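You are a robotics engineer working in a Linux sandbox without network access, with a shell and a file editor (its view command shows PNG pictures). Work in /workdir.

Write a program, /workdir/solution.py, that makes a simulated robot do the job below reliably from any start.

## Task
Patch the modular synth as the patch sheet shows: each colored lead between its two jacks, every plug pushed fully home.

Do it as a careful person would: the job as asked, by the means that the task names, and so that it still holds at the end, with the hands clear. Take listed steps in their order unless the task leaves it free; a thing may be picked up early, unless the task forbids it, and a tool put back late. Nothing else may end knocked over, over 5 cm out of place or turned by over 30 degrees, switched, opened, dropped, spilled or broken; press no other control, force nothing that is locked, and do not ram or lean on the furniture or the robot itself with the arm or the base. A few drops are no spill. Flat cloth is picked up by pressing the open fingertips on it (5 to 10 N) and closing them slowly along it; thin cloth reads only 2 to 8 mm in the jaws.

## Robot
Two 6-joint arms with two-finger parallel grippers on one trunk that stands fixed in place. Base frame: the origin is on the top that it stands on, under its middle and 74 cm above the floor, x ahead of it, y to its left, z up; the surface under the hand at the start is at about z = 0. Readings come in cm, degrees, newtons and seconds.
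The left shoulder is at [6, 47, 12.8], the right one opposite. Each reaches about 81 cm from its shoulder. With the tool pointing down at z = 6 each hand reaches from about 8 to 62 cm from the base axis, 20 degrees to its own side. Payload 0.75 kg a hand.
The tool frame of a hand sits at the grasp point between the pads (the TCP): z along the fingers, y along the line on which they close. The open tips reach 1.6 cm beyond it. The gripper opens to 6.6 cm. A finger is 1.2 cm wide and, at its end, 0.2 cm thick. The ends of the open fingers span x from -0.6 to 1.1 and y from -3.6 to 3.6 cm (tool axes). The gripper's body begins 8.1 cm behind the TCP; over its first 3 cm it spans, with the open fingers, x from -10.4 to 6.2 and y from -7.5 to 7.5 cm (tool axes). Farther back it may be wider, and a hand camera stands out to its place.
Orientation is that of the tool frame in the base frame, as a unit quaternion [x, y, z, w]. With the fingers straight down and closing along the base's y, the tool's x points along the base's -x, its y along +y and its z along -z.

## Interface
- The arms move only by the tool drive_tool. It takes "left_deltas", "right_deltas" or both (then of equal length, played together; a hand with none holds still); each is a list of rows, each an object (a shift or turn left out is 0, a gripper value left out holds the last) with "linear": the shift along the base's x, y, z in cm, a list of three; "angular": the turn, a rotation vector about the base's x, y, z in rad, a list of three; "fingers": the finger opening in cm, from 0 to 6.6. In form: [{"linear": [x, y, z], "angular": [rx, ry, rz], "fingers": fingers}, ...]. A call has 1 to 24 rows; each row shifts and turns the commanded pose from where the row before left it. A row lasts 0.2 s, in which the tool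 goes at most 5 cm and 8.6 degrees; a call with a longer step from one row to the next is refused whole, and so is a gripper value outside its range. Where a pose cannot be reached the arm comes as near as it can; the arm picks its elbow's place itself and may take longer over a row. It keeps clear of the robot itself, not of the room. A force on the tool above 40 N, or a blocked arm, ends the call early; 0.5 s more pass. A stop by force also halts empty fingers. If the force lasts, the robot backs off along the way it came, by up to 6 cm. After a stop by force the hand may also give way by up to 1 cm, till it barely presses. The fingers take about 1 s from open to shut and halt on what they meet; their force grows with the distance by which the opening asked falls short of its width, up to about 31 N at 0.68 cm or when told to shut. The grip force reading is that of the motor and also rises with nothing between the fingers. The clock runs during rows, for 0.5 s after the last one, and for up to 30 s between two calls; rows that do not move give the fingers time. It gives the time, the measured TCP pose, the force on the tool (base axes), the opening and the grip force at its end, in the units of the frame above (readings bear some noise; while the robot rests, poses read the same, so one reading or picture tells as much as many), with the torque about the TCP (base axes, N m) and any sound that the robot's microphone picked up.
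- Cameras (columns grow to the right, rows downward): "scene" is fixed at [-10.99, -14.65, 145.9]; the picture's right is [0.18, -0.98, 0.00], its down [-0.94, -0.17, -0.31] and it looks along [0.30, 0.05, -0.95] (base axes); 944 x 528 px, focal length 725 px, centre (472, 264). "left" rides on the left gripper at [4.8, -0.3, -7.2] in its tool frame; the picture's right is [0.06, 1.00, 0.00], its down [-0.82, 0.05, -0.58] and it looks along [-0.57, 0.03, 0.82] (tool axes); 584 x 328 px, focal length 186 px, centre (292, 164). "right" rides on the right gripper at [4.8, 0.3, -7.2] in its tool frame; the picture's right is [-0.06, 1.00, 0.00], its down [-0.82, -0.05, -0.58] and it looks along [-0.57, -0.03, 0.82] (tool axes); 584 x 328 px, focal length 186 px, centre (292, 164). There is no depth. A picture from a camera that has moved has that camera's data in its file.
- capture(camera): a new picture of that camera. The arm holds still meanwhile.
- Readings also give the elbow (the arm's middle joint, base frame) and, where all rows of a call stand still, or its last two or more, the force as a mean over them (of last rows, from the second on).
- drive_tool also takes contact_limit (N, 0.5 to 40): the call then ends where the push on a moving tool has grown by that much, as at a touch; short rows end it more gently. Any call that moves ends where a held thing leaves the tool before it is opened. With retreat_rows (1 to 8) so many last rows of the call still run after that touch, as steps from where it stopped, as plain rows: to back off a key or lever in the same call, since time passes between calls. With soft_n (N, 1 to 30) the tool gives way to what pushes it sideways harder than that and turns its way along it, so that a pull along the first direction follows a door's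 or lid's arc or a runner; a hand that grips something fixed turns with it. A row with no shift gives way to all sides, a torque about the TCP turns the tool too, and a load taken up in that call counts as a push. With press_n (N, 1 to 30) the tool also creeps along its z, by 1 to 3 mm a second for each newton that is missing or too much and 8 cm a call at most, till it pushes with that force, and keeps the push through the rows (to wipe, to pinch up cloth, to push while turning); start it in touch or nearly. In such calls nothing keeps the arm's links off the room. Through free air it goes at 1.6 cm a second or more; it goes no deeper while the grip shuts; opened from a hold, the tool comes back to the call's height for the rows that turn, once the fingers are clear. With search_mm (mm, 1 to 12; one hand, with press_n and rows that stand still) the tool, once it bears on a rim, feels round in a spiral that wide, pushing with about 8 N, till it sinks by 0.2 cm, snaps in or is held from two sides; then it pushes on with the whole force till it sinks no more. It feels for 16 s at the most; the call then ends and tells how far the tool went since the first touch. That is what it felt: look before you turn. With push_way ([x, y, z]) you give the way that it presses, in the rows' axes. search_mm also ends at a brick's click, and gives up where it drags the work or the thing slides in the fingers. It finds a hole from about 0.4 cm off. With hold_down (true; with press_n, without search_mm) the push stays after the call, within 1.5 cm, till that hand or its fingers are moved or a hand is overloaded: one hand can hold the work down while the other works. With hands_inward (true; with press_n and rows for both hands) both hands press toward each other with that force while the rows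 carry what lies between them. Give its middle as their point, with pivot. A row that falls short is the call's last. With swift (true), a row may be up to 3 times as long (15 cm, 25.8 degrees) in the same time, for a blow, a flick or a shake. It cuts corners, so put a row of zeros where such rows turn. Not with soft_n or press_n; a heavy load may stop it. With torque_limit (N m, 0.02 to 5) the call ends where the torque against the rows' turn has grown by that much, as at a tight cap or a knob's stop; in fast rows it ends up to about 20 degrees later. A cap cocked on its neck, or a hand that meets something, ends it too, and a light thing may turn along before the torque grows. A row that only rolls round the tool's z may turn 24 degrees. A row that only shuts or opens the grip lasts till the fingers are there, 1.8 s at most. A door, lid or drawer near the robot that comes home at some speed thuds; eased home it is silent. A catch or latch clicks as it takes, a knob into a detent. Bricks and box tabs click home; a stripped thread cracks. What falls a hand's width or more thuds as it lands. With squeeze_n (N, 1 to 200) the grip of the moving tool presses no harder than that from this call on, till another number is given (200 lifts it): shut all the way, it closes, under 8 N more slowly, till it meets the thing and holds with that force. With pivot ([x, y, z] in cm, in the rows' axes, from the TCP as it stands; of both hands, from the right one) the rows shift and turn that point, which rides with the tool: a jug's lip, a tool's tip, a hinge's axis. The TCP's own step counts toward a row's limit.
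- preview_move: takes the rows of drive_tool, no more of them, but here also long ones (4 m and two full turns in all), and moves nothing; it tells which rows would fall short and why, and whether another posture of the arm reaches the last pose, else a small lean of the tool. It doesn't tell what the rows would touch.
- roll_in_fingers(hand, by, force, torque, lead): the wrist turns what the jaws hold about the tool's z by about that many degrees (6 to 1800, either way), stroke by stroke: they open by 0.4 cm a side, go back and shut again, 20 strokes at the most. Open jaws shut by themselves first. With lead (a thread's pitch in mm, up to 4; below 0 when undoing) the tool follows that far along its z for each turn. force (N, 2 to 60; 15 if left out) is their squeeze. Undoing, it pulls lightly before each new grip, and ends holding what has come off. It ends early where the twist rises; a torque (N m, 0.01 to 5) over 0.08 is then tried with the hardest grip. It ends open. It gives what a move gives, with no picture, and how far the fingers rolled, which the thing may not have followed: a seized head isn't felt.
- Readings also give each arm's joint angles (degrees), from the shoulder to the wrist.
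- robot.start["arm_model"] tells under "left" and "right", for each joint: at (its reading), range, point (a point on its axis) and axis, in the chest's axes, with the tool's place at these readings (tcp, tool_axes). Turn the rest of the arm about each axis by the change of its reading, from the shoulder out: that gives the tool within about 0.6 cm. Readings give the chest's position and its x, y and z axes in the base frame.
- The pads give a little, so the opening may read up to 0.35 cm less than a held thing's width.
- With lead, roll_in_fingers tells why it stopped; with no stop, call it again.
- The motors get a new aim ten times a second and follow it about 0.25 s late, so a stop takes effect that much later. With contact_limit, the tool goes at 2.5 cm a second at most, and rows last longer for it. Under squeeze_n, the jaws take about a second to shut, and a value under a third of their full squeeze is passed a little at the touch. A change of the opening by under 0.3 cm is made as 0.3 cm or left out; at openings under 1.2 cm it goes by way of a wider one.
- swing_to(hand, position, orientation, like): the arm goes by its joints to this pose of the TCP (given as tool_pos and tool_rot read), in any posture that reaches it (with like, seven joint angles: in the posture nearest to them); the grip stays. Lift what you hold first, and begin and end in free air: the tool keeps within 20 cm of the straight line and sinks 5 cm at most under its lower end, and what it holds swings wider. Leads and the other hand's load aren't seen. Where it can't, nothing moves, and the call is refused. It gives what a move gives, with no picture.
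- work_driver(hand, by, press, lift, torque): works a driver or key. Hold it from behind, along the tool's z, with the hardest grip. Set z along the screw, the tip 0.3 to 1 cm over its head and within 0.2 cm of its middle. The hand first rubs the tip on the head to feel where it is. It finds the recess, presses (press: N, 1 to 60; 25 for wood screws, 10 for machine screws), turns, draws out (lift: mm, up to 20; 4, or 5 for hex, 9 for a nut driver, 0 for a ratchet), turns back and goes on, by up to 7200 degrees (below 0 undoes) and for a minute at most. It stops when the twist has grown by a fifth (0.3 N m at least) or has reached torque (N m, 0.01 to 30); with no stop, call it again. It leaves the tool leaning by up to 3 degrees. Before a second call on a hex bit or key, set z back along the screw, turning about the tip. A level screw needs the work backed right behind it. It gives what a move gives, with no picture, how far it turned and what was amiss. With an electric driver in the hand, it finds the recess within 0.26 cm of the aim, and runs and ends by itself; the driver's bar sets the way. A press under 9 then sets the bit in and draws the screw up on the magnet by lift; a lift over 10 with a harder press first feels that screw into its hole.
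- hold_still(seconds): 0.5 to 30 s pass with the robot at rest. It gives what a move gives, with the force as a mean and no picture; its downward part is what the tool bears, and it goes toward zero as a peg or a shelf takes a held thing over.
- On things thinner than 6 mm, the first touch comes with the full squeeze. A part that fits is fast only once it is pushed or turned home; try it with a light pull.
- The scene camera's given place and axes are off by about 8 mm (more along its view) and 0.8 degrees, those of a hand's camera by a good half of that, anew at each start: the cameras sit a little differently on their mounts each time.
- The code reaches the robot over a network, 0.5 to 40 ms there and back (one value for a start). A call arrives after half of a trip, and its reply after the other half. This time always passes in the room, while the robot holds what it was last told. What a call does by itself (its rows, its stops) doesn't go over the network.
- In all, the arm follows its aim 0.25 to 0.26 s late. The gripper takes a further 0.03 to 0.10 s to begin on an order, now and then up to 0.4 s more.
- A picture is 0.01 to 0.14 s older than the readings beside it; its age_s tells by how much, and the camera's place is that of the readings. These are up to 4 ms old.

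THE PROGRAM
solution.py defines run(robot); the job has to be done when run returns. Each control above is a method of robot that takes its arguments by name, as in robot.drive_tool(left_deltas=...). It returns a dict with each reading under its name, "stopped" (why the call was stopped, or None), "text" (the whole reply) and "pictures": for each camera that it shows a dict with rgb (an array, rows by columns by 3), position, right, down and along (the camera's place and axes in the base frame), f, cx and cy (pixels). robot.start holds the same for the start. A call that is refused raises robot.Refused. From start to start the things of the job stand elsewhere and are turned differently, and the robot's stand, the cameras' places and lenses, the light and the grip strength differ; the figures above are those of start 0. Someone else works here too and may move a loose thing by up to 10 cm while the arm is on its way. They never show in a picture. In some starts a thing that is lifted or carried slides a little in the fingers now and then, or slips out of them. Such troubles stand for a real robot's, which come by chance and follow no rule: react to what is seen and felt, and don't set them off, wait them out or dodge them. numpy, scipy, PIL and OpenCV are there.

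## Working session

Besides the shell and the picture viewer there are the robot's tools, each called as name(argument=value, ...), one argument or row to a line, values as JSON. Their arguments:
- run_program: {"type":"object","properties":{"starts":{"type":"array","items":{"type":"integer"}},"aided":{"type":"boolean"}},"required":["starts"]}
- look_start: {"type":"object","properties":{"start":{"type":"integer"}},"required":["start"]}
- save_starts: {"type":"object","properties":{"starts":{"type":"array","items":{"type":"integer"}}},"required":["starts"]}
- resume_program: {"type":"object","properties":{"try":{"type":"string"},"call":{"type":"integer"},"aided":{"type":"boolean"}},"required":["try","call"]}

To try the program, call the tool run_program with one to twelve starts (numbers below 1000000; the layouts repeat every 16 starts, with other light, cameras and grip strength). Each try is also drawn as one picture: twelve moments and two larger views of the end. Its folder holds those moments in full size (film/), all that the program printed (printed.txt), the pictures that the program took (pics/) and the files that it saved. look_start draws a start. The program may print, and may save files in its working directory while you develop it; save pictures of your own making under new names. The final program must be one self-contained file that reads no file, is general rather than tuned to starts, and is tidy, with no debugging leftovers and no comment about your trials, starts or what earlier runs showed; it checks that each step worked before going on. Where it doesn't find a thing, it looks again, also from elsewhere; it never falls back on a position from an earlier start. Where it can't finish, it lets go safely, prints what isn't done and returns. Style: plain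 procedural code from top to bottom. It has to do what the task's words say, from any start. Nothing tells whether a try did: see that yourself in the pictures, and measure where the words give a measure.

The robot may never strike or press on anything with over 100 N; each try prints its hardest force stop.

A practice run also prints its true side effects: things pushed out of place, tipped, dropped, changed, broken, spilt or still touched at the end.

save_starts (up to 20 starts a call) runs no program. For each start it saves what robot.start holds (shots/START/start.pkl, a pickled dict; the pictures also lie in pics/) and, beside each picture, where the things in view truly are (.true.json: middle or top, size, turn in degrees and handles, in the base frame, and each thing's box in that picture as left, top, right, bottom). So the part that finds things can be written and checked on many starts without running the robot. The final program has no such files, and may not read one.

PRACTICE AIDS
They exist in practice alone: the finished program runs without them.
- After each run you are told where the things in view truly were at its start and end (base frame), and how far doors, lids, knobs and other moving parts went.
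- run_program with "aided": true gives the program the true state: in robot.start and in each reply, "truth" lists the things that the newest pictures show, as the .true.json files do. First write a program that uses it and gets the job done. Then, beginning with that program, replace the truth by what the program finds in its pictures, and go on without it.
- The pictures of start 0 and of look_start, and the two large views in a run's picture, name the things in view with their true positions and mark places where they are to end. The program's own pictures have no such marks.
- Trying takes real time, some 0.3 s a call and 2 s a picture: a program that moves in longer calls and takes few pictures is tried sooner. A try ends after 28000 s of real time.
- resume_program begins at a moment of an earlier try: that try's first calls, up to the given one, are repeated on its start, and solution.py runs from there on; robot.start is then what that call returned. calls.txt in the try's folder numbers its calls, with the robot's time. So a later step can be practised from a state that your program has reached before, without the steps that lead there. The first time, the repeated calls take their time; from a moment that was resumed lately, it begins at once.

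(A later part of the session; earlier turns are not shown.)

run_program(
  starts=[1,3,5,6],
  aided=true,
)

```text
start 1: the program ran to its end; ended at 61 s after 58 calls; force stops 0; side effects: none; picture: runs/010_start1/film.png
truly, at the start (base frame, cm): yellow patch lead middle [40.2, 25.9, 0.6]; yellow plug middle [38.0, 38.7, 0.7], turned 180.0 degrees; yellow plug middle [42.4, 38.8, 0.7], turned 175.0 degrees; green patch lead middle [37.1, -51.2, 0.6]; green plug middle [24.3, -53.8, 0.7], turned -88.0 degrees; green plug middle [24.1, -49.5, 0.7], turned -92.0 degrees; red patch lead middle [37.7, -40.7, 0.6]; red plug middle [24.9, -43.0, 0.7], turned -89.0 degrees; red plug middle [24.8, -38.7, 0.7], turned -94.0 degrees; blue patch lead middle [31.7, 28.7, 0.6]; blue plug middle [30.0, 41.6, 0.7], turned 178.0 degrees; blue plug middle [34.4, 41.5, 0.7], turned 174.0 degrees; orange patch lead middle [50.5, 27.1, 0.6]; orange plug middle [47.4, 39.8, 0.7], turned -176.0 degrees; orange plug middle [51.7, 40.1, 0.7], turned 180.0 degrees; modular synth middle [32.5, -9.1, 3.8], turned -90.0 degrees
truly, at the end (base frame, cm): yellow patch lead middle [40.2, 25.9, 0.6]; yellow plug middle [38.0, 38.7, 0.7], turned 180.0 degrees; yellow plug middle [42.4, 38.8, 0.7], turned 175.0 degrees; green patch lead middle [37.1, -51.2, 0.6]; green plug middle [24.3, -53.8, 0.7], turned -88.0 degrees; green plug middle [24.1, -49.5, 0.7], turned -92.0 degrees; red patch lead middle [37.7, -40.7, 0.6]; red plug middle [24.9, -43.0, 0.7], turned -89.0 degrees; red plug middle [24.8, -38.7, 0.7], turned -94.0 degrees; blue patch lead middle [31.7, 28.7, 0.6]; blue plug middle [30.0, 41.6, 0.7], turned 178.0 degrees; blue plug middle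 [34.4, 41.5, 0.7], turned 174.0 degrees; orange patch lead middle [50.5, 27.1, 0.6]; orange plug middle [47.4, 39.8, 0.7], turned -176.0 degrees; orange plug middle [51.7, 40.1, 0.7], turned 180.0 degrees; modular synth middle [32.5, -9.1, 3.8], turned -90.0 degrees
skip [34.5 -5.1 26. ] None
skip [32.5  2.9 28. ] None
skip [32.5  6.9 20. ] None
skip [32.5  0.9 16. ] None
skip [27.5 -4.1 20. ] None
skip [ 34.5 -13.1  26. ] [ 42.54  34.11  36.77  20.75 126.23  52.37]

start 3: the program ran to its end; ended at 59 s after 56 calls; force stops 0; side effects: none; picture: runs/010_start3/film.png
truly, at the start (base frame, cm): yellow patch lead middle [39.2, 40.9, 0.7]; yellow plug middle [37.8, 53.7, 0.7], turned 180.0 degrees; yellow plug middle [41.9, 53.7, 0.7], turned 178.0 degrees; green patch lead middle [36.8, -37.5, 0.6]; green plug middle [23.8, -38.0, 0.7], turned -97.0 degrees; green plug middle [24.3, -33.7, 0.7], turned -101.0 degrees; red patch lead middle [38.4, -26.7, 0.6]; red plug middle [25.3, -26.9, 0.7], turned -99.0 degrees; red plug middle [25.9, -22.6, 0.7], turned -103.0 degrees; blue patch lead middle [30.5, 41.2, 0.6]; blue plug middle [27.8, 54.0, 0.7], turned -177.0 degrees; blue plug middle [32.1, 54.2, 0.7], turned 179.0 degrees; orange patch lead middle [41.5, 40.4, 0.7]; orange plug middle [46.2, 52.6, 0.7], turned 147.0 degrees; orange plug middle [49.8, 50.4, 0.7], turned 148.0 degrees; modular synth middle [33.5, 8.1, 3.8], turned -86.0 degrees
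truly, at the end (base frame, cm): yellow patch lead middle [39.2, 40.9, 0.7]; yellow plug middle [37.8, 53.7, 0.7], turned 180.0 degrees; yellow plug middle [41.9, 53.7, 0.7], turned 178.0 degrees; green patch lead middle [36.8, -37.5, 0.6]; green plug middle [23.8, -38.0, 0.7], turned -97.0 degrees; green plug middle [24.3, -33.7, 0.7], turned -101.0 degrees; red patch lead middle [38.4, -26.7, 0.6]; red plug middle [25.3, -26.9, 0.7], turned -99.0 degrees; red plug middle [25.9, -22.6, 0.7], turned -103.0 degrees; blue patch lead middle [30.5, 41.2, 0.6]; blue plug middle [27.8, 54.0, 0.7], turned -177.0 degrees; blue plug middle [32.1, 54.2, 0.7], turned 179.0 degrees; orange patch lead middle [41.5, 40.4, 0.7]; orange plug middle [46.2, 52.6, 0.7], turned 147.0 degrees; orange plug middle [49.8, 50.4, 0.7], turned 148.0 degrees; modular synth middle [33.5, 8.1, 3.8], turned -86.0 degrees
skip [35.5 12.1 26. ] [ 42.61  41.91  22.45  22.74 132.27  55.56]
skip [33.5 18.1 16. ] [ 48.33  32.92  61.6   -4.42 120.22  -7.71]
skip [35.5  4.1 26. ] None
skip [33.5 -3.9 28. ] None
skip [33.5 -7.9 20. ] None
skip [33.5 -1.9 16. ] None
skip [28.5  3.1 20. ] None

start 5: the program ran to its end; ended at 64 s after 60 calls; force stops 0; side effects: none; picture: runs/010_start5/film.png
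truly, at the start (base frame, cm): yellow patch lead middle [40.1, 25.9, 0.6]; yellow plug middle [38.0, 38.7, 0.7], turned 180.0 degrees; yellow plug middle [42.2, 38.8, 0.7], turned 176.0 degrees; green patch lead middle [36.8, -49.3, 0.6]; green plug middle [24.3, -53.1, 0.7], turned -82.0 degrees; green plug middle [23.7, -49.0, 0.7], turned -86.0 degrees; red patch lead middle [36.3, -42.0, 0.5]; red plug middle [23.3, -40.4, 0.7], turned -108.0 degrees; red plug middle [24.6, -36.2, 0.7], turned -112.0 degrees; blue patch lead middle [30.9, 27.6, 0.6]; blue plug middle [24.6, 39.0, 0.7], turned -160.0 degrees; blue plug middle [28.7, 40.5, 0.7], turned -165.0 degrees; orange patch lead middle [47.3, 24.7, 0.6]; orange plug middle [47.6, 37.7, 0.7], turned 169.0 degrees; orange plug middle [51.8, 37.0, 0.7], turned 165.0 degrees; modular synth middle [30.2, -6.3, 3.8], turned -106.0 degrees
truly, at the end (base frame, cm): yellow patch lead middle [40.1, 25.9, 0.6]; yellow plug middle [38.0, 38.7, 0.7], turned 180.0 degrees; yellow plug middle [42.2, 38.8, 0.7], turned 176.0 degrees; green patch lead middle [36.8, -49.3, 0.6]; green plug middle [24.3, -53.1, 0.7], turned -82.0 degrees; green plug middle [23.7, -49.0, 0.7], turned -86.0 degrees; red patch lead middle [36.3, -42.0, 0.5]; red plug middle [23.3, -40.4, 0.7], turned -108.0 degrees; red plug middle [24.6, -36.2, 0.7], turned -112.0 degrees; blue patch lead middle [30.9, 27.6, 0.6]; blue plug middle [24.6, 39.0, 0.7], turned -160.0 degrees; blue plug middle [28.7, 40.5, 0.7], turned -165.0 degrees; orange patch lead middle [47.3, 24.7, 0.6]; orange plug middle [47.6, 37.7, 0.7], turned 169.0 degrees; orange plug middle [51.8, 37.0, 0.7], turned 165.0 degrees; modular synth middle [30.2, -6.3, 3.8], turned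 -106.0 degrees
skip [32.2 -2.3 26. ] None
skip [30.2  5.7 28. ] None
skip [30.2  9.7 20. ] [ 63.6   43.58  34.95 -20.   131.79 -35.76]
skip [30.2  3.7 16. ] None
skip [ 32.2 -10.3  26. ] [ 46.65  35.52  34.25  22.28 125.84  57.33]

start 6: the program ran to its end; ended at 56 s after 54 calls; force stops 0; side effects: none; picture: runs/010_start6/film.png
truly, at the start (base frame, cm): yellow patch lead middle [40.2, 25.9, 0.6]; yellow plug middle [38.0, 38.7, 0.7], turned 180.0 degrees; green patch lead middle [36.0, -53.8, 0.6]; green plug middle [23.0, -52.7, 0.7], turned -104.0 degrees; green plug middle [24.0, -48.5, 0.7], turned -108.0 degrees; red patch lead middle [37.6, -39.0, 0.6]; red plug middle [25.0, -42.4, 0.7], turned -85.0 degrees; red plug middle [24.6, -38.1, 0.7], turned -89.0 degrees; blue patch lead middle [19.9, 28.6, 0.6]; blue plug middle [21.0, 41.6, 0.7], turned 166.0 degrees; blue plug middle [25.2, 40.6, 0.7], turned 161.0 degrees; orange patch lead middle [50.6, 27.1, 0.6]; orange plug middle [46.1, 39.4, 0.7], turned -169.0 degrees; orange plug middle [50.4, 40.2, 0.7], turned -174.0 degrees; modular synth middle [31.7, -11.6, 3.8], turned -101.0 degrees; patch sheet middle [57.5, -5.8, 13.3], turned -86.0 degrees
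truly, at the end (base frame, cm): yellow patch lead middle [40.2, 25.9, 0.6]; yellow plug middle [38.0, 38.7, 0.7], turned 180.0 degrees; yellow plug middle [42.4, 38.8, 0.7], turned 175.0 degrees; green patch lead middle [36.0, -53.8, 0.6]; green plug middle [23.0, -52.7, 0.7], turned -104.0 degrees; green plug middle [24.0, -48.5, 0.7], turned -108.0 degrees; red patch lead middle [37.6, -39.0, 0.6]; red plug middle [25.0, -42.4, 0.7], turned -85.0 degrees; red plug middle [24.6, -38.1, 0.7], turned -89.0 degrees; blue patch lead middle [19.9, 28.6, 0.6]; blue plug middle [21.0, 41.6, 0.7], turned 166.0 degrees; blue plug middle [25.2, 40.6, 0.7], turned 161.0 degrees; orange patch lead middle [50.6, 27.1, 0.6]; orange plug middle [46.1, 39.4, 0.7], turned -169.0 degrees; orange plug middle [50.4, 40.2, 0.7], turned -174.0 degrees; modular synth middle [31.7, -11.6, 3.8], turned -101.0 degrees
skip [33.7 -7.6 26. ] None
skip [31.7  0.4 28. ] None
skip [31.7  4.4 20. ] None
skip [31.7 -1.6 16. ] None
skip [31.7 -1.6 20. ] None
skip [26.7 -6.6 20. ] None
skip [27.7 -1.6 24. ] None
skip [ 33.7 -15.6  26. ] [ 40.99  26.44  49.86  19.   121.65  48.46]
```

```bash
cd /workdir; ls runs
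```

```text
002_start1
003_start0
004_start0
005_start0
006_start0
007_start0
008_start0
009_start0
010_start1
010_start3
010_start5
010_start6
```

```bash
cd /workdir; ls; cat dev/base.py; cat dev/e7.py; ls runs
```

```text
dev
last.sh
mont.py
pics
runs
shots
solution.py
start0
t1.py
t2.py
t3.py
v
import numpy as np, time, pickle, cv2
from scipy.spatial.transform import Rotation as Ro
SIGN={'left':-1,'right':1}
S={}
LOG=[]
def Rz(a): c,s=np.cos(a),np.sin(a); return np.array([[c,-s,0],[s,c,0],[0,0,1]])
def Ry(a): c,s=np.cos(a),np.sin(a); return np.array([[c,0,s],[0,1,0],[-s,0,c]])
def unit(v): v=np.array(v,float); return v/np.linalg.norm(v)
def frame(z,x):
    z=unit(z); x=np.array(x,float); x=unit(x-z*(x@z)); return np.c_[x,np.cross(z,x),z]
def fk(h,q):
    q=np.radians(q); s=SIGN[h]
    A=Rz(s*q[0])@Ry(q[1]); e=np.array([6,-47*s,12.8])+A@[6,0,30]; B=A@Ry(q[2]); w=e+B@[0,0,30]
    R=B@Rz(s*q[3])@Ry(q[4])@Rz(s*q[5]); return w+R[:,2]*19.97,R
def ik(h,p,R,like=None):
    s=SIGN[h]; w=p-R[:,2]*19.97-[6,-47*s,12.8]
    a=np.arctan2(w[1],w[0]); r=np.hypot(w[0],w[1]); d=np.linalg.norm(w); L=np.hypot(6,30)
    c=(d*d-L*L-900)/(60*L)
    if abs(c)>1: return None
    b=np.arccos(c); u=np.arctan2(r,w[2])-np.arctan2(30*np.sin(b),L+30*np.cos(b)); o=np.arctan2(6,30)
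    W=(Rz(a)@Ry(u+b)).T@R
    q=np.degrees([s*a,u-o,b+o,s*np.arctan2(W[1,2],W[0,2]),np.arccos(np.clip(W[2,2],-1,1)),s*np.arctan2(W[2,1],-W[2,0])])
    return q
def pose(h): r=S['r']; return np.array(r[h+'_tool_pos']), Ro.from_quat(r[h+'_tool_rot']).as_matrix()
def joints(h): return np.delete(S['r'][h+'_joint angles'],2)
def init(robot):
    S['robot']=robot; S['r']=robot.start; S['cmd']={h:pose(h) for h in SIGN}
def send(h,poses,fingers=None,**k):
    p0,R0=S['cmd'][h]; rows=[]
    for p,R in poses:
        rows.append({'linear':list(p-p0),'angular':list(Ro.from_matrix(R@R0.T).as_rotvec())}); p0,R0=p,R
    if fingers is not None: rows[0]['fingers']=fingers
    ps=S['cmd'][h][0]
    while rows:
        S['r']=S['robot'].drive_tool(**{h+'_deltas':rows[:24]},**k); rows=rows[24:]
        if S['r']['stopped']:
            d=p0-ps
            if np.linalg.norm(d)>1e-6: d=unit(d); p0=ps+d*(d@(pose(h)[0]-ps))
            break
    S['cmd'][h]=(p0,R0); LOG.append(('move',h,S['cmd'][h],{a:b for a,b in S['r'].items() if a!='pictures'}))
    return S['r']
def rep(h,t=''):
    r=S['r']; pm,Rm=pose(h); p,R=S['cmd'][h]
    print(t,h,np.round(pm,2),'err',np.round(pm-p,2),np.round(np.degrees(Ro.from_matrix(Rm@R.T).as_rotvec()),1),joints(h),'F',r[h+'_wrist_force'],'w',r[h+'_width'],r[h+'_gripper_force'],r['stopped'],r['time'],[l for l in r['text'].split('\n') if not l.startswith(('left','right','chest','time','truth'))])
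def line(h,p,R,fingers=None,step=3,**k):
    p=np.array(p,float); p0,R0=S['cmd'][h]; w=Ro.from_matrix(R@R0.T).as_rotvec()
    n=int(max(1,np.ceil(np.linalg.norm(p-p0)/step),np.ceil(np.linalg.norm(w)/0.13)))
    send(h,[(p0+(p-p0)*i/n,Ro.from_rotvec(w*i/n).as_matrix()@R0) for i in range(1,n+1)],fingers,**k); rep(h,'line')
def jmove(h,q,fingers=None,**k):
    q0=ik(h,*S['cmd'][h]); n=1
    while True:
        P=[fk(h,q0+(q-q0)*i/n) for i in range(n+1)]
        if all(np.linalg.norm(a[0]-b[0])<3.5 and Ro.from_matrix(a[1]@b[1].T).magnitude()<0.14 for a,b in zip(P,P[1:])): break
        n+=1
    send(h,P[1:],fingers,**k)
def to(h,p,R,fingers=None,**k):
    jmove(h,ik(h,np.array(p,float),R),fingers,**k); rep(h,'to')
def cap(c):
    r=S['robot'].capture(camera=c); LOG.append(('cap',c,r,{a:b for a,b in S['r'].items() if a!='pictures'})); S['truth']=r.get('truth'); return r['pictures'][c]
def truth(name): return [(t['centre'],t.get('yaw'),t.get('tilt')) for t in S['truth'] or [] if t['name']==name]
def grasp_frame(u,lean):
    u=unit(u); a=np.radians(lean); Z=np.array([0,0,1.])
    return frame(np.sin(a)*u-np.cos(a)*Z,np.cos(a)*u+np.sin(a)*Z)
def run(robot):
    np.set_printoptions(suppress=True,linewidth=250,precision=2)
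    init(robot)
    try: main(robot)
    finally: pickle.dump(LOG,open('log.pkl','wb'))

def jack(X,Y,synth=([31.3,-9.3],-10)):
    return np.r_[synth[0],6.0]+Rz(np.radians(synth[1]))@[X,Y,0]
def ins_frame(head,lean):
    f=np.array([np.cos(np.radians(head)),np.sin(np.radians(head)),0]); a=np.radians(lean); Z=np.array([0,0,1.])
    return frame(np.cos(a)*f-np.sin(a)*Z,-np.cos(a)*Z-np.sin(a)*f)
def still(h,n=3,fingers=None,**k):
    send(h,[S['cmd'][h]]*n,fingers,**k); rep(h,'still')
def settle(h,p,R,n=4,tol=0.08):
    p=np.array(p,float)
    for i in range(n):
        pm,Rm=pose(h); e=p-pm
        if np.linalg.norm(e)<tol: break
        pc,Rc=S['cmd'][h]
        send(h,[(pc+e,R)])
    rep(h,'settle')
FLIP=np.diag([-1.,-1,1])
def flip(q): q=q.copy(); q[3]=(q[3]+360)%360-180; q[4]=-q[4]; q[5]=(q[5]+360)%360-180; return q
def swing(h,q):
    p,R=fk(h,q); S['r']=S['robot'].swing_to(hand=h,position=list(p),orientation=list(Ro.from_matrix(R).as_quat()),like=list(np.insert(q,2,0))); S['cmd'][h]=(p,R); rep(h,'swing %s'%np.round(q))
def main(robot):
    global rep
    rep=lambda *a:None
    sy=[t for t in robot.start['truth'] if t['name']=='modular synth'][0]; syn=(sy['centre'][:2],sy['yaw']+90)
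    S['truth']=robot.start['truth']
    D=frame([0,0,-1],[-1,0,0])
    to('left',[25,40,28],D); to('right',[25,-40,28],D)
    for h in ('left','right'):
        s=SIGN[h]
        def view(p,R,f=None):
            q=ik(h,np.array(p,float),R)
            if q is None or q[4]>120 or abs(q[5])>172 or abs(q[3])>170: print('skip',p,q); return
            jmove(h,q,f); cap(h)
        c=jack(0,0,syn)
        view(c+[2,-4*s,20],grasp_frame([-1,0,0],25))
        view(c+[0,-12*s,22],grasp_frame([-1,0,0],10),0)
        view(c+[0,-16*s,14],grasp_frame([0,-s,0],35),6.6)
        view(c+[0,-10*s,10],grasp_frame([-0.7,-s,0],35))
        view(c+[0,-10*s,14],grasp_frame([0,-s,0],0))
        view(c+[-5,-5*s,14],D,1.4)
        view(c+[-8,-5*s,16],ins_frame(15*s,60))
        for Y,hd,z in [(-12,5,9),(-5,15,7),(2,25,7),(8,35,6.5),(0,0,6.5)]:
            view(jack(-2.2,Y*s,syn)+[0,0,z],ins_frame(hd*s+syn[1],35))
        view(jack(-6.8,-7*s,syn)+[0,0,7],ins_frame(25*s+syn[1],35))
        view(c+[-4,-10*s,18],D,6.6)
        view([30,-38*s,24],grasp_frame([-1,0,0],20))
        view([32,-42*s,14],grasp_frame([-1,0,0] if s>0 else [0,1,0],35))
        view([25,-40*s,28],D)
002_start1
003_start0
004_start0
005_start0
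006_start0
007_start0
008_start0
009_start0
010_start1
010_start3
010_start5
010_start6
```

```bash
cd /workdir; cat mont.py; cat last.sh; ls dev; cat dev/e4.py dev/e5.py | head -150; cat shots/0/pics/000_scene.true.json | head -60
```

```text
import cv2, numpy as np, sys
def mont(files, out, cols=2, scale=1.0, labels=None):
    ims=[cv2.imread(f) if isinstance(f,str) else f for f in files]
    ims=[cv2.resize(i,None,fx=scale,fy=scale,interpolation=cv2.INTER_AREA if scale<1 else cv2.INTER_CUBIC) for i in ims]
    h=max(i.shape[0] for i in ims); w=max(i.shape[1] for i in ims)
    rows=(len(ims)+cols-1)//cols
    M=np.zeros((h*rows,w*cols,3),np.uint8)
    for k,i in enumerate(ims):
        i=i.copy()
        lab=labels[k] if labels else (files[k].split('/')[-1] if isinstance(files[k],str) else str(k))
        cv2.putText(i,lab,(4,14),cv2.FONT_HERSHEY_SIMPLEX,0.45,(0,255,255),1)
        M[(k//cols)*h:(k//cols)*h+i.shape[0],(k%cols)*w:(k%cols)*w+i.shape[1]]=i
    cv2.imwrite(out,M)
if __name__=='__main__':
    mont(sys.argv[4:],sys.argv[1],int(sys.argv[2]),float(sys.argv[3]))
d=$(ls -d runs/* | tail -1); echo $d
python3 mont.py v/a.png 3 ${1:-1.1} $(ls $d/pics/*.png | grep -v scene | grep -v /000_) 2>/dev/null
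python3 mont.py v/b.png 2 1.0 $(ls $d/pics/*scene.png | grep -v /000_) 2>/dev/null
base.py
e2.py
e3.py
e4.py
e5.py
e6.py
e7.py
def main(robot):
    h='right'
    J=jack(-1.2,5.25)
    def plug():
        cap('right'); cap('left'); t=max(truth('red plug'),key=lambda t:t[0][2]); print('   plug',np.round(np.array(t[0])-J,2),t[1:]); return np.array(t[0])
    for k in range(3):
        c=plug(); p,R=S['cmd'][h]
        line(h,p+(J+[0,0,3.8]-c),R)
    c=plug(); p,R=S['cmd'][h]
    line(h,p+[0,0,-2],R,contact_limit=4,step=0.3); plug()
    still(h,3,press_n=15,push_way=[0,0,-1],search_mm=5); plug()
    still(h,10,press_n=30,push_way=[0,0,-1]); plug()
    still(h,6,2.6); plug()
    p,R=pose(h); S['cmd'][h]=(p,R)
    line(h,p-R[:,2]*5,R); plug(); cap('scene')
def main(robot):
    h='right'
    J=jack(-1.2,5.25)
    def plug(pic=True):
        cap('left'); t=max(truth('red plug'),key=lambda t:t[0][2]); print('   plug',np.round(np.array(t[0])-J,2),t[1:]); return np.array(t[0])
    R=ins_frame(15,35)
    p,_=pose(h)
    line(h,p+[0,0,4],R)
    G=np.array([32.07,-5.92,11.9])
    line(h,G,R); settle(h,G,R); cap('right')
    still(h,6,0.5); cap('right'); plug()
    for i in range(16):
        pm,_=pose(h); pc,_=S['cmd'][h]
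        e=G-pm; e[2]=-0.35
        line(h,pc+e*[0.8,0.8,1],R); plug()
        if S['r']['stopped']: break
    cap('right')
{"time_s": 0.0, "things": [{"name": "yellow patch lead", "centre": [40.0, 25.9, 0.8], "corners": [[42.0, 34.8, 0.7], [38.0, 34.8, 0.7], [38.2, 18.7, 0.4], [41.8, 18.5, 1.0]], "top_z": 1.2, "box": [299, 212, 367, 233]}, {"name": "yellow plug", "centre": [38.0, 38.7, 0.7], "size": [1.4, 1.4, 6.2], "yaw": -180.0, "tilt": 90, "foot_top_z": [-0.3, 1.7]}, {"name": "yellow plug", "centre": [42.1, 38.7, 0.7], "size": [1.4, 1.4, 6.2], "yaw": 179.0, "tilt": 90, "foot_top_z": [-0.3, 1.7], "box": [259, 192, 277, 197]}, {"name": "green patch lead", "centre": [35.7, -48.3, 0.4], "corners": [[42.1, -44.4, 0.4], [26.5, -48.7, 0.7], [27.5, -52.6, 0.7], [43.2, -47.8, 0.2]], "top_z": 0.7, "box": [654, 261, 690, 341]}, {"name": "green plug", "centre": [23.8, -53.6, 0.7], "size": [1.4, 1.4, 6.2], "yaw": -75.0, "tilt": 90, "foot_top_z": [-0.2, 1.5]}, {"name": "green plug", "centre": [22.7, -49.7, 0.7], "size": [1.4, 1.4, 6.2], "yaw": -74.0, "tilt": 90, "foot_top_z": [-0.2, 1.5]}, {"name": "red patch lead", "centre": [36.3, -43.0, 0.6], "corners": [[43.3, -40.7, 0.3], [27.3, -41.2, 0.7], [27.3, -45.3, 0.7], [43.5, -44.4, 0.7]], "top_z": 1.0, "box": [632, 255, 664, 322]}, {"name": "red plug", "centre": [23.4, -45.4, 0.7], "size": [1.4, 1.4, 6.2], "yaw": -90.0, "tilt": 90, "foot_top_z": [-0.3, 1.7], "box": [648, 351, 655, 366]}, {"name": "red plug", "centre": [23.4, -40.6, 0.7], "size": [1.4, 1.4, 6.2], "yaw": -99.0, "tilt": 90, "foot_top_z": [-0.2, 1.5]}, {"name": "blue patch lead", "centre": [29.9, 24.5, 0.6], "corners": [[29.7, 33.7, 0.7], [27.0, 17.5, 0.2], [30.5, 17.0, 0.5], [33.6, 32.9, 0.7]], "top_z": 0.8, "box": [281, 237, 361, 284]}, {"name": "blue plug", "centre":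 [30.5, 37.5, 0.7], "size": [1.4, 1.4, 6.2], "yaw": 168.0, "tilt": 90, "foot_top_z": [-0.3, 1.7], "box": [252, 241, 282, 255]}, {"name": "blue plug", "centre": [34.7, 36.6, 0.7], "size": [1.4, 1.4, 6.2], "yaw": 164.0, "tilt": 90, "foot_top_z": [-0.3, 1.7], "box": [273, 229, 291, 239]}, {"name": "orange patch lead", "centre": [43.9, 23.8, 0.5], "corners": [[45.0, 32.9, 0.7], [39.8, 17.7, 0.2], [43.6, 16.4, 0.4], [48.9, 31.5, 0.7]], "top_z": 0.7, "box": [341, 214, 378, 225]}, {"name": "orange plug", "centre": [46.5, 36.6, 0.7], "size": [1.4, 1.4, 6.2], "yaw": 158.0, "tilt": 90, "foot_top_z": [-0.3, 1.7], "box": [277, 172, 302, 187]}, {"name": "orange plug", "centre": [50.5, 35.0, 0.7], "size": [1.4, 1.4, 6.2], "yaw": 155.0, "tilt": 90, "foot_top_z": [-0.3, 1.7], "box": [289, 156, 315, 175]}, {"name": "modular synth", "centre": [31.3, -9.3, 3.8], "size": [37.0, 18.4, 7.6], "yaw": -100.0, "tilt": 0, "foot_top_z": [0.0, 7.6], "box": [382, 206, 576, 356]}]}
```

View /workdir/start0/pics/000_scene.png

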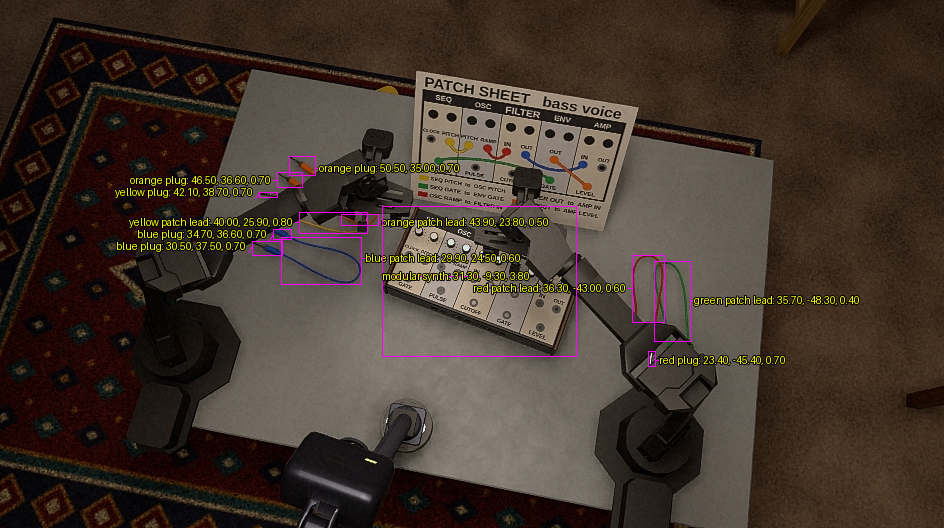

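```bash
cd /workdir; python3 mont.py v/a.png 3 1.0 $(ls runs/010_start1/pics/*.png | grep -v scene | grep -v /000_ | head -15); python3 mont.py v/b.png 4 0.5 shots/{0,1,2,3,4,5,6,7,8,9,10,11,12,13,14,15}/pics/000_scene.png; cat dev/e3.py dev/e6.py
```

```text
def main(robot):
    h='right'
    to('left',[25,30,25],frame([0,0,-1],[-1,0,0]))
    to(h,[26,-42,14],grasp_frame([-1,0,0],35))
    u=np.array([-np.cos(np.radians(9)),np.sin(np.radians(9)),0]); R=grasp_frame(u,35)
    g=np.array([23.4,-40.6,0.7])-2.8*u
    line(h,g+[0,0,4],R,fingers=3.4)
    line(h,g+[0,0,-1],R,contact_limit=4,step=0.5); cap('right')
    line(h,S['cmd'][h][0]+[0,0,0.0],R)
    still(h,6,0); cap('right'); print(truth('red plug'))
    line(h,g+[0,0,5],R); cap('right'); print(truth('red plug'))
    line(h,g+[0,0,15],R); cap('right'); cap('scene'); print(truth('red plug'))
    R=ins_frame(15,35)
    to(h,[20,-25,18],R); cap('right'); cap('scene'); print(truth('red plug'))
    J=jack(-1.2,5.25); print(J)
    to(h,J+[-8,0,12],R); cap('right'); cap('scene'); print(truth('red plug'))
    to(h,J+[-1,0,8],R); cap('right'); cap('scene'); print(truth('red plug'))
    to('left',[27,14,14],frame([0.2,-0.9,-0.45],[0,0,1])); cap('left'); print(S['truth'])
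def main(robot):
    h='left'
    to('right',[25,-35,25],frame([0,0,-1],[-1,0,0]))
    u=np.array([np.cos(np.radians(78)),np.sin(np.radians(78)),0]); R=grasp_frame(u,20)@FLIP
    g=np.array([30.5,37.5,0.7])-2.6*u
    to(h,g+[0,0,12],R); cap(h)
    line(h,g+[0,0,4],R,fingers=3.4); cap(h)
    line(h,g+[0,0,-1],R,contact_limit=4,step=0.5); cap(h)
    still(h,6,0); cap(h); print(truth('blue plug'))
    line(h,g+[0,0,8],R); cap(h)
    line(h,g+[0,0,30],R); cap('scene'); print(truth('blue plug'))
    R=ins_frame(-85,20)@FLIP
    q=ik(h,np.array([14,10,33.]),R); print(q,flip(q))
    swing(h,q); cap(h); cap('scene'); print(truth('blue plug'))
    R=ins_frame(-60,20)@FLIP
    q=flip(ik(h,np.array([16,-10,25.]),R))
    swing(h,q); cap(h); cap('scene'); print(truth('blue plug'))
    J=jack(-1.2,-1.75); R=ins_frame(-30,20)@FLIP
    line(h,J+[-3,2,14],R); cap(h); cap('scene'); print(truth('blue plug'))
    line(h,J+[-1,0.5,7],R); cap(h); cap('scene'); print(J,truth('blue plug'))
```

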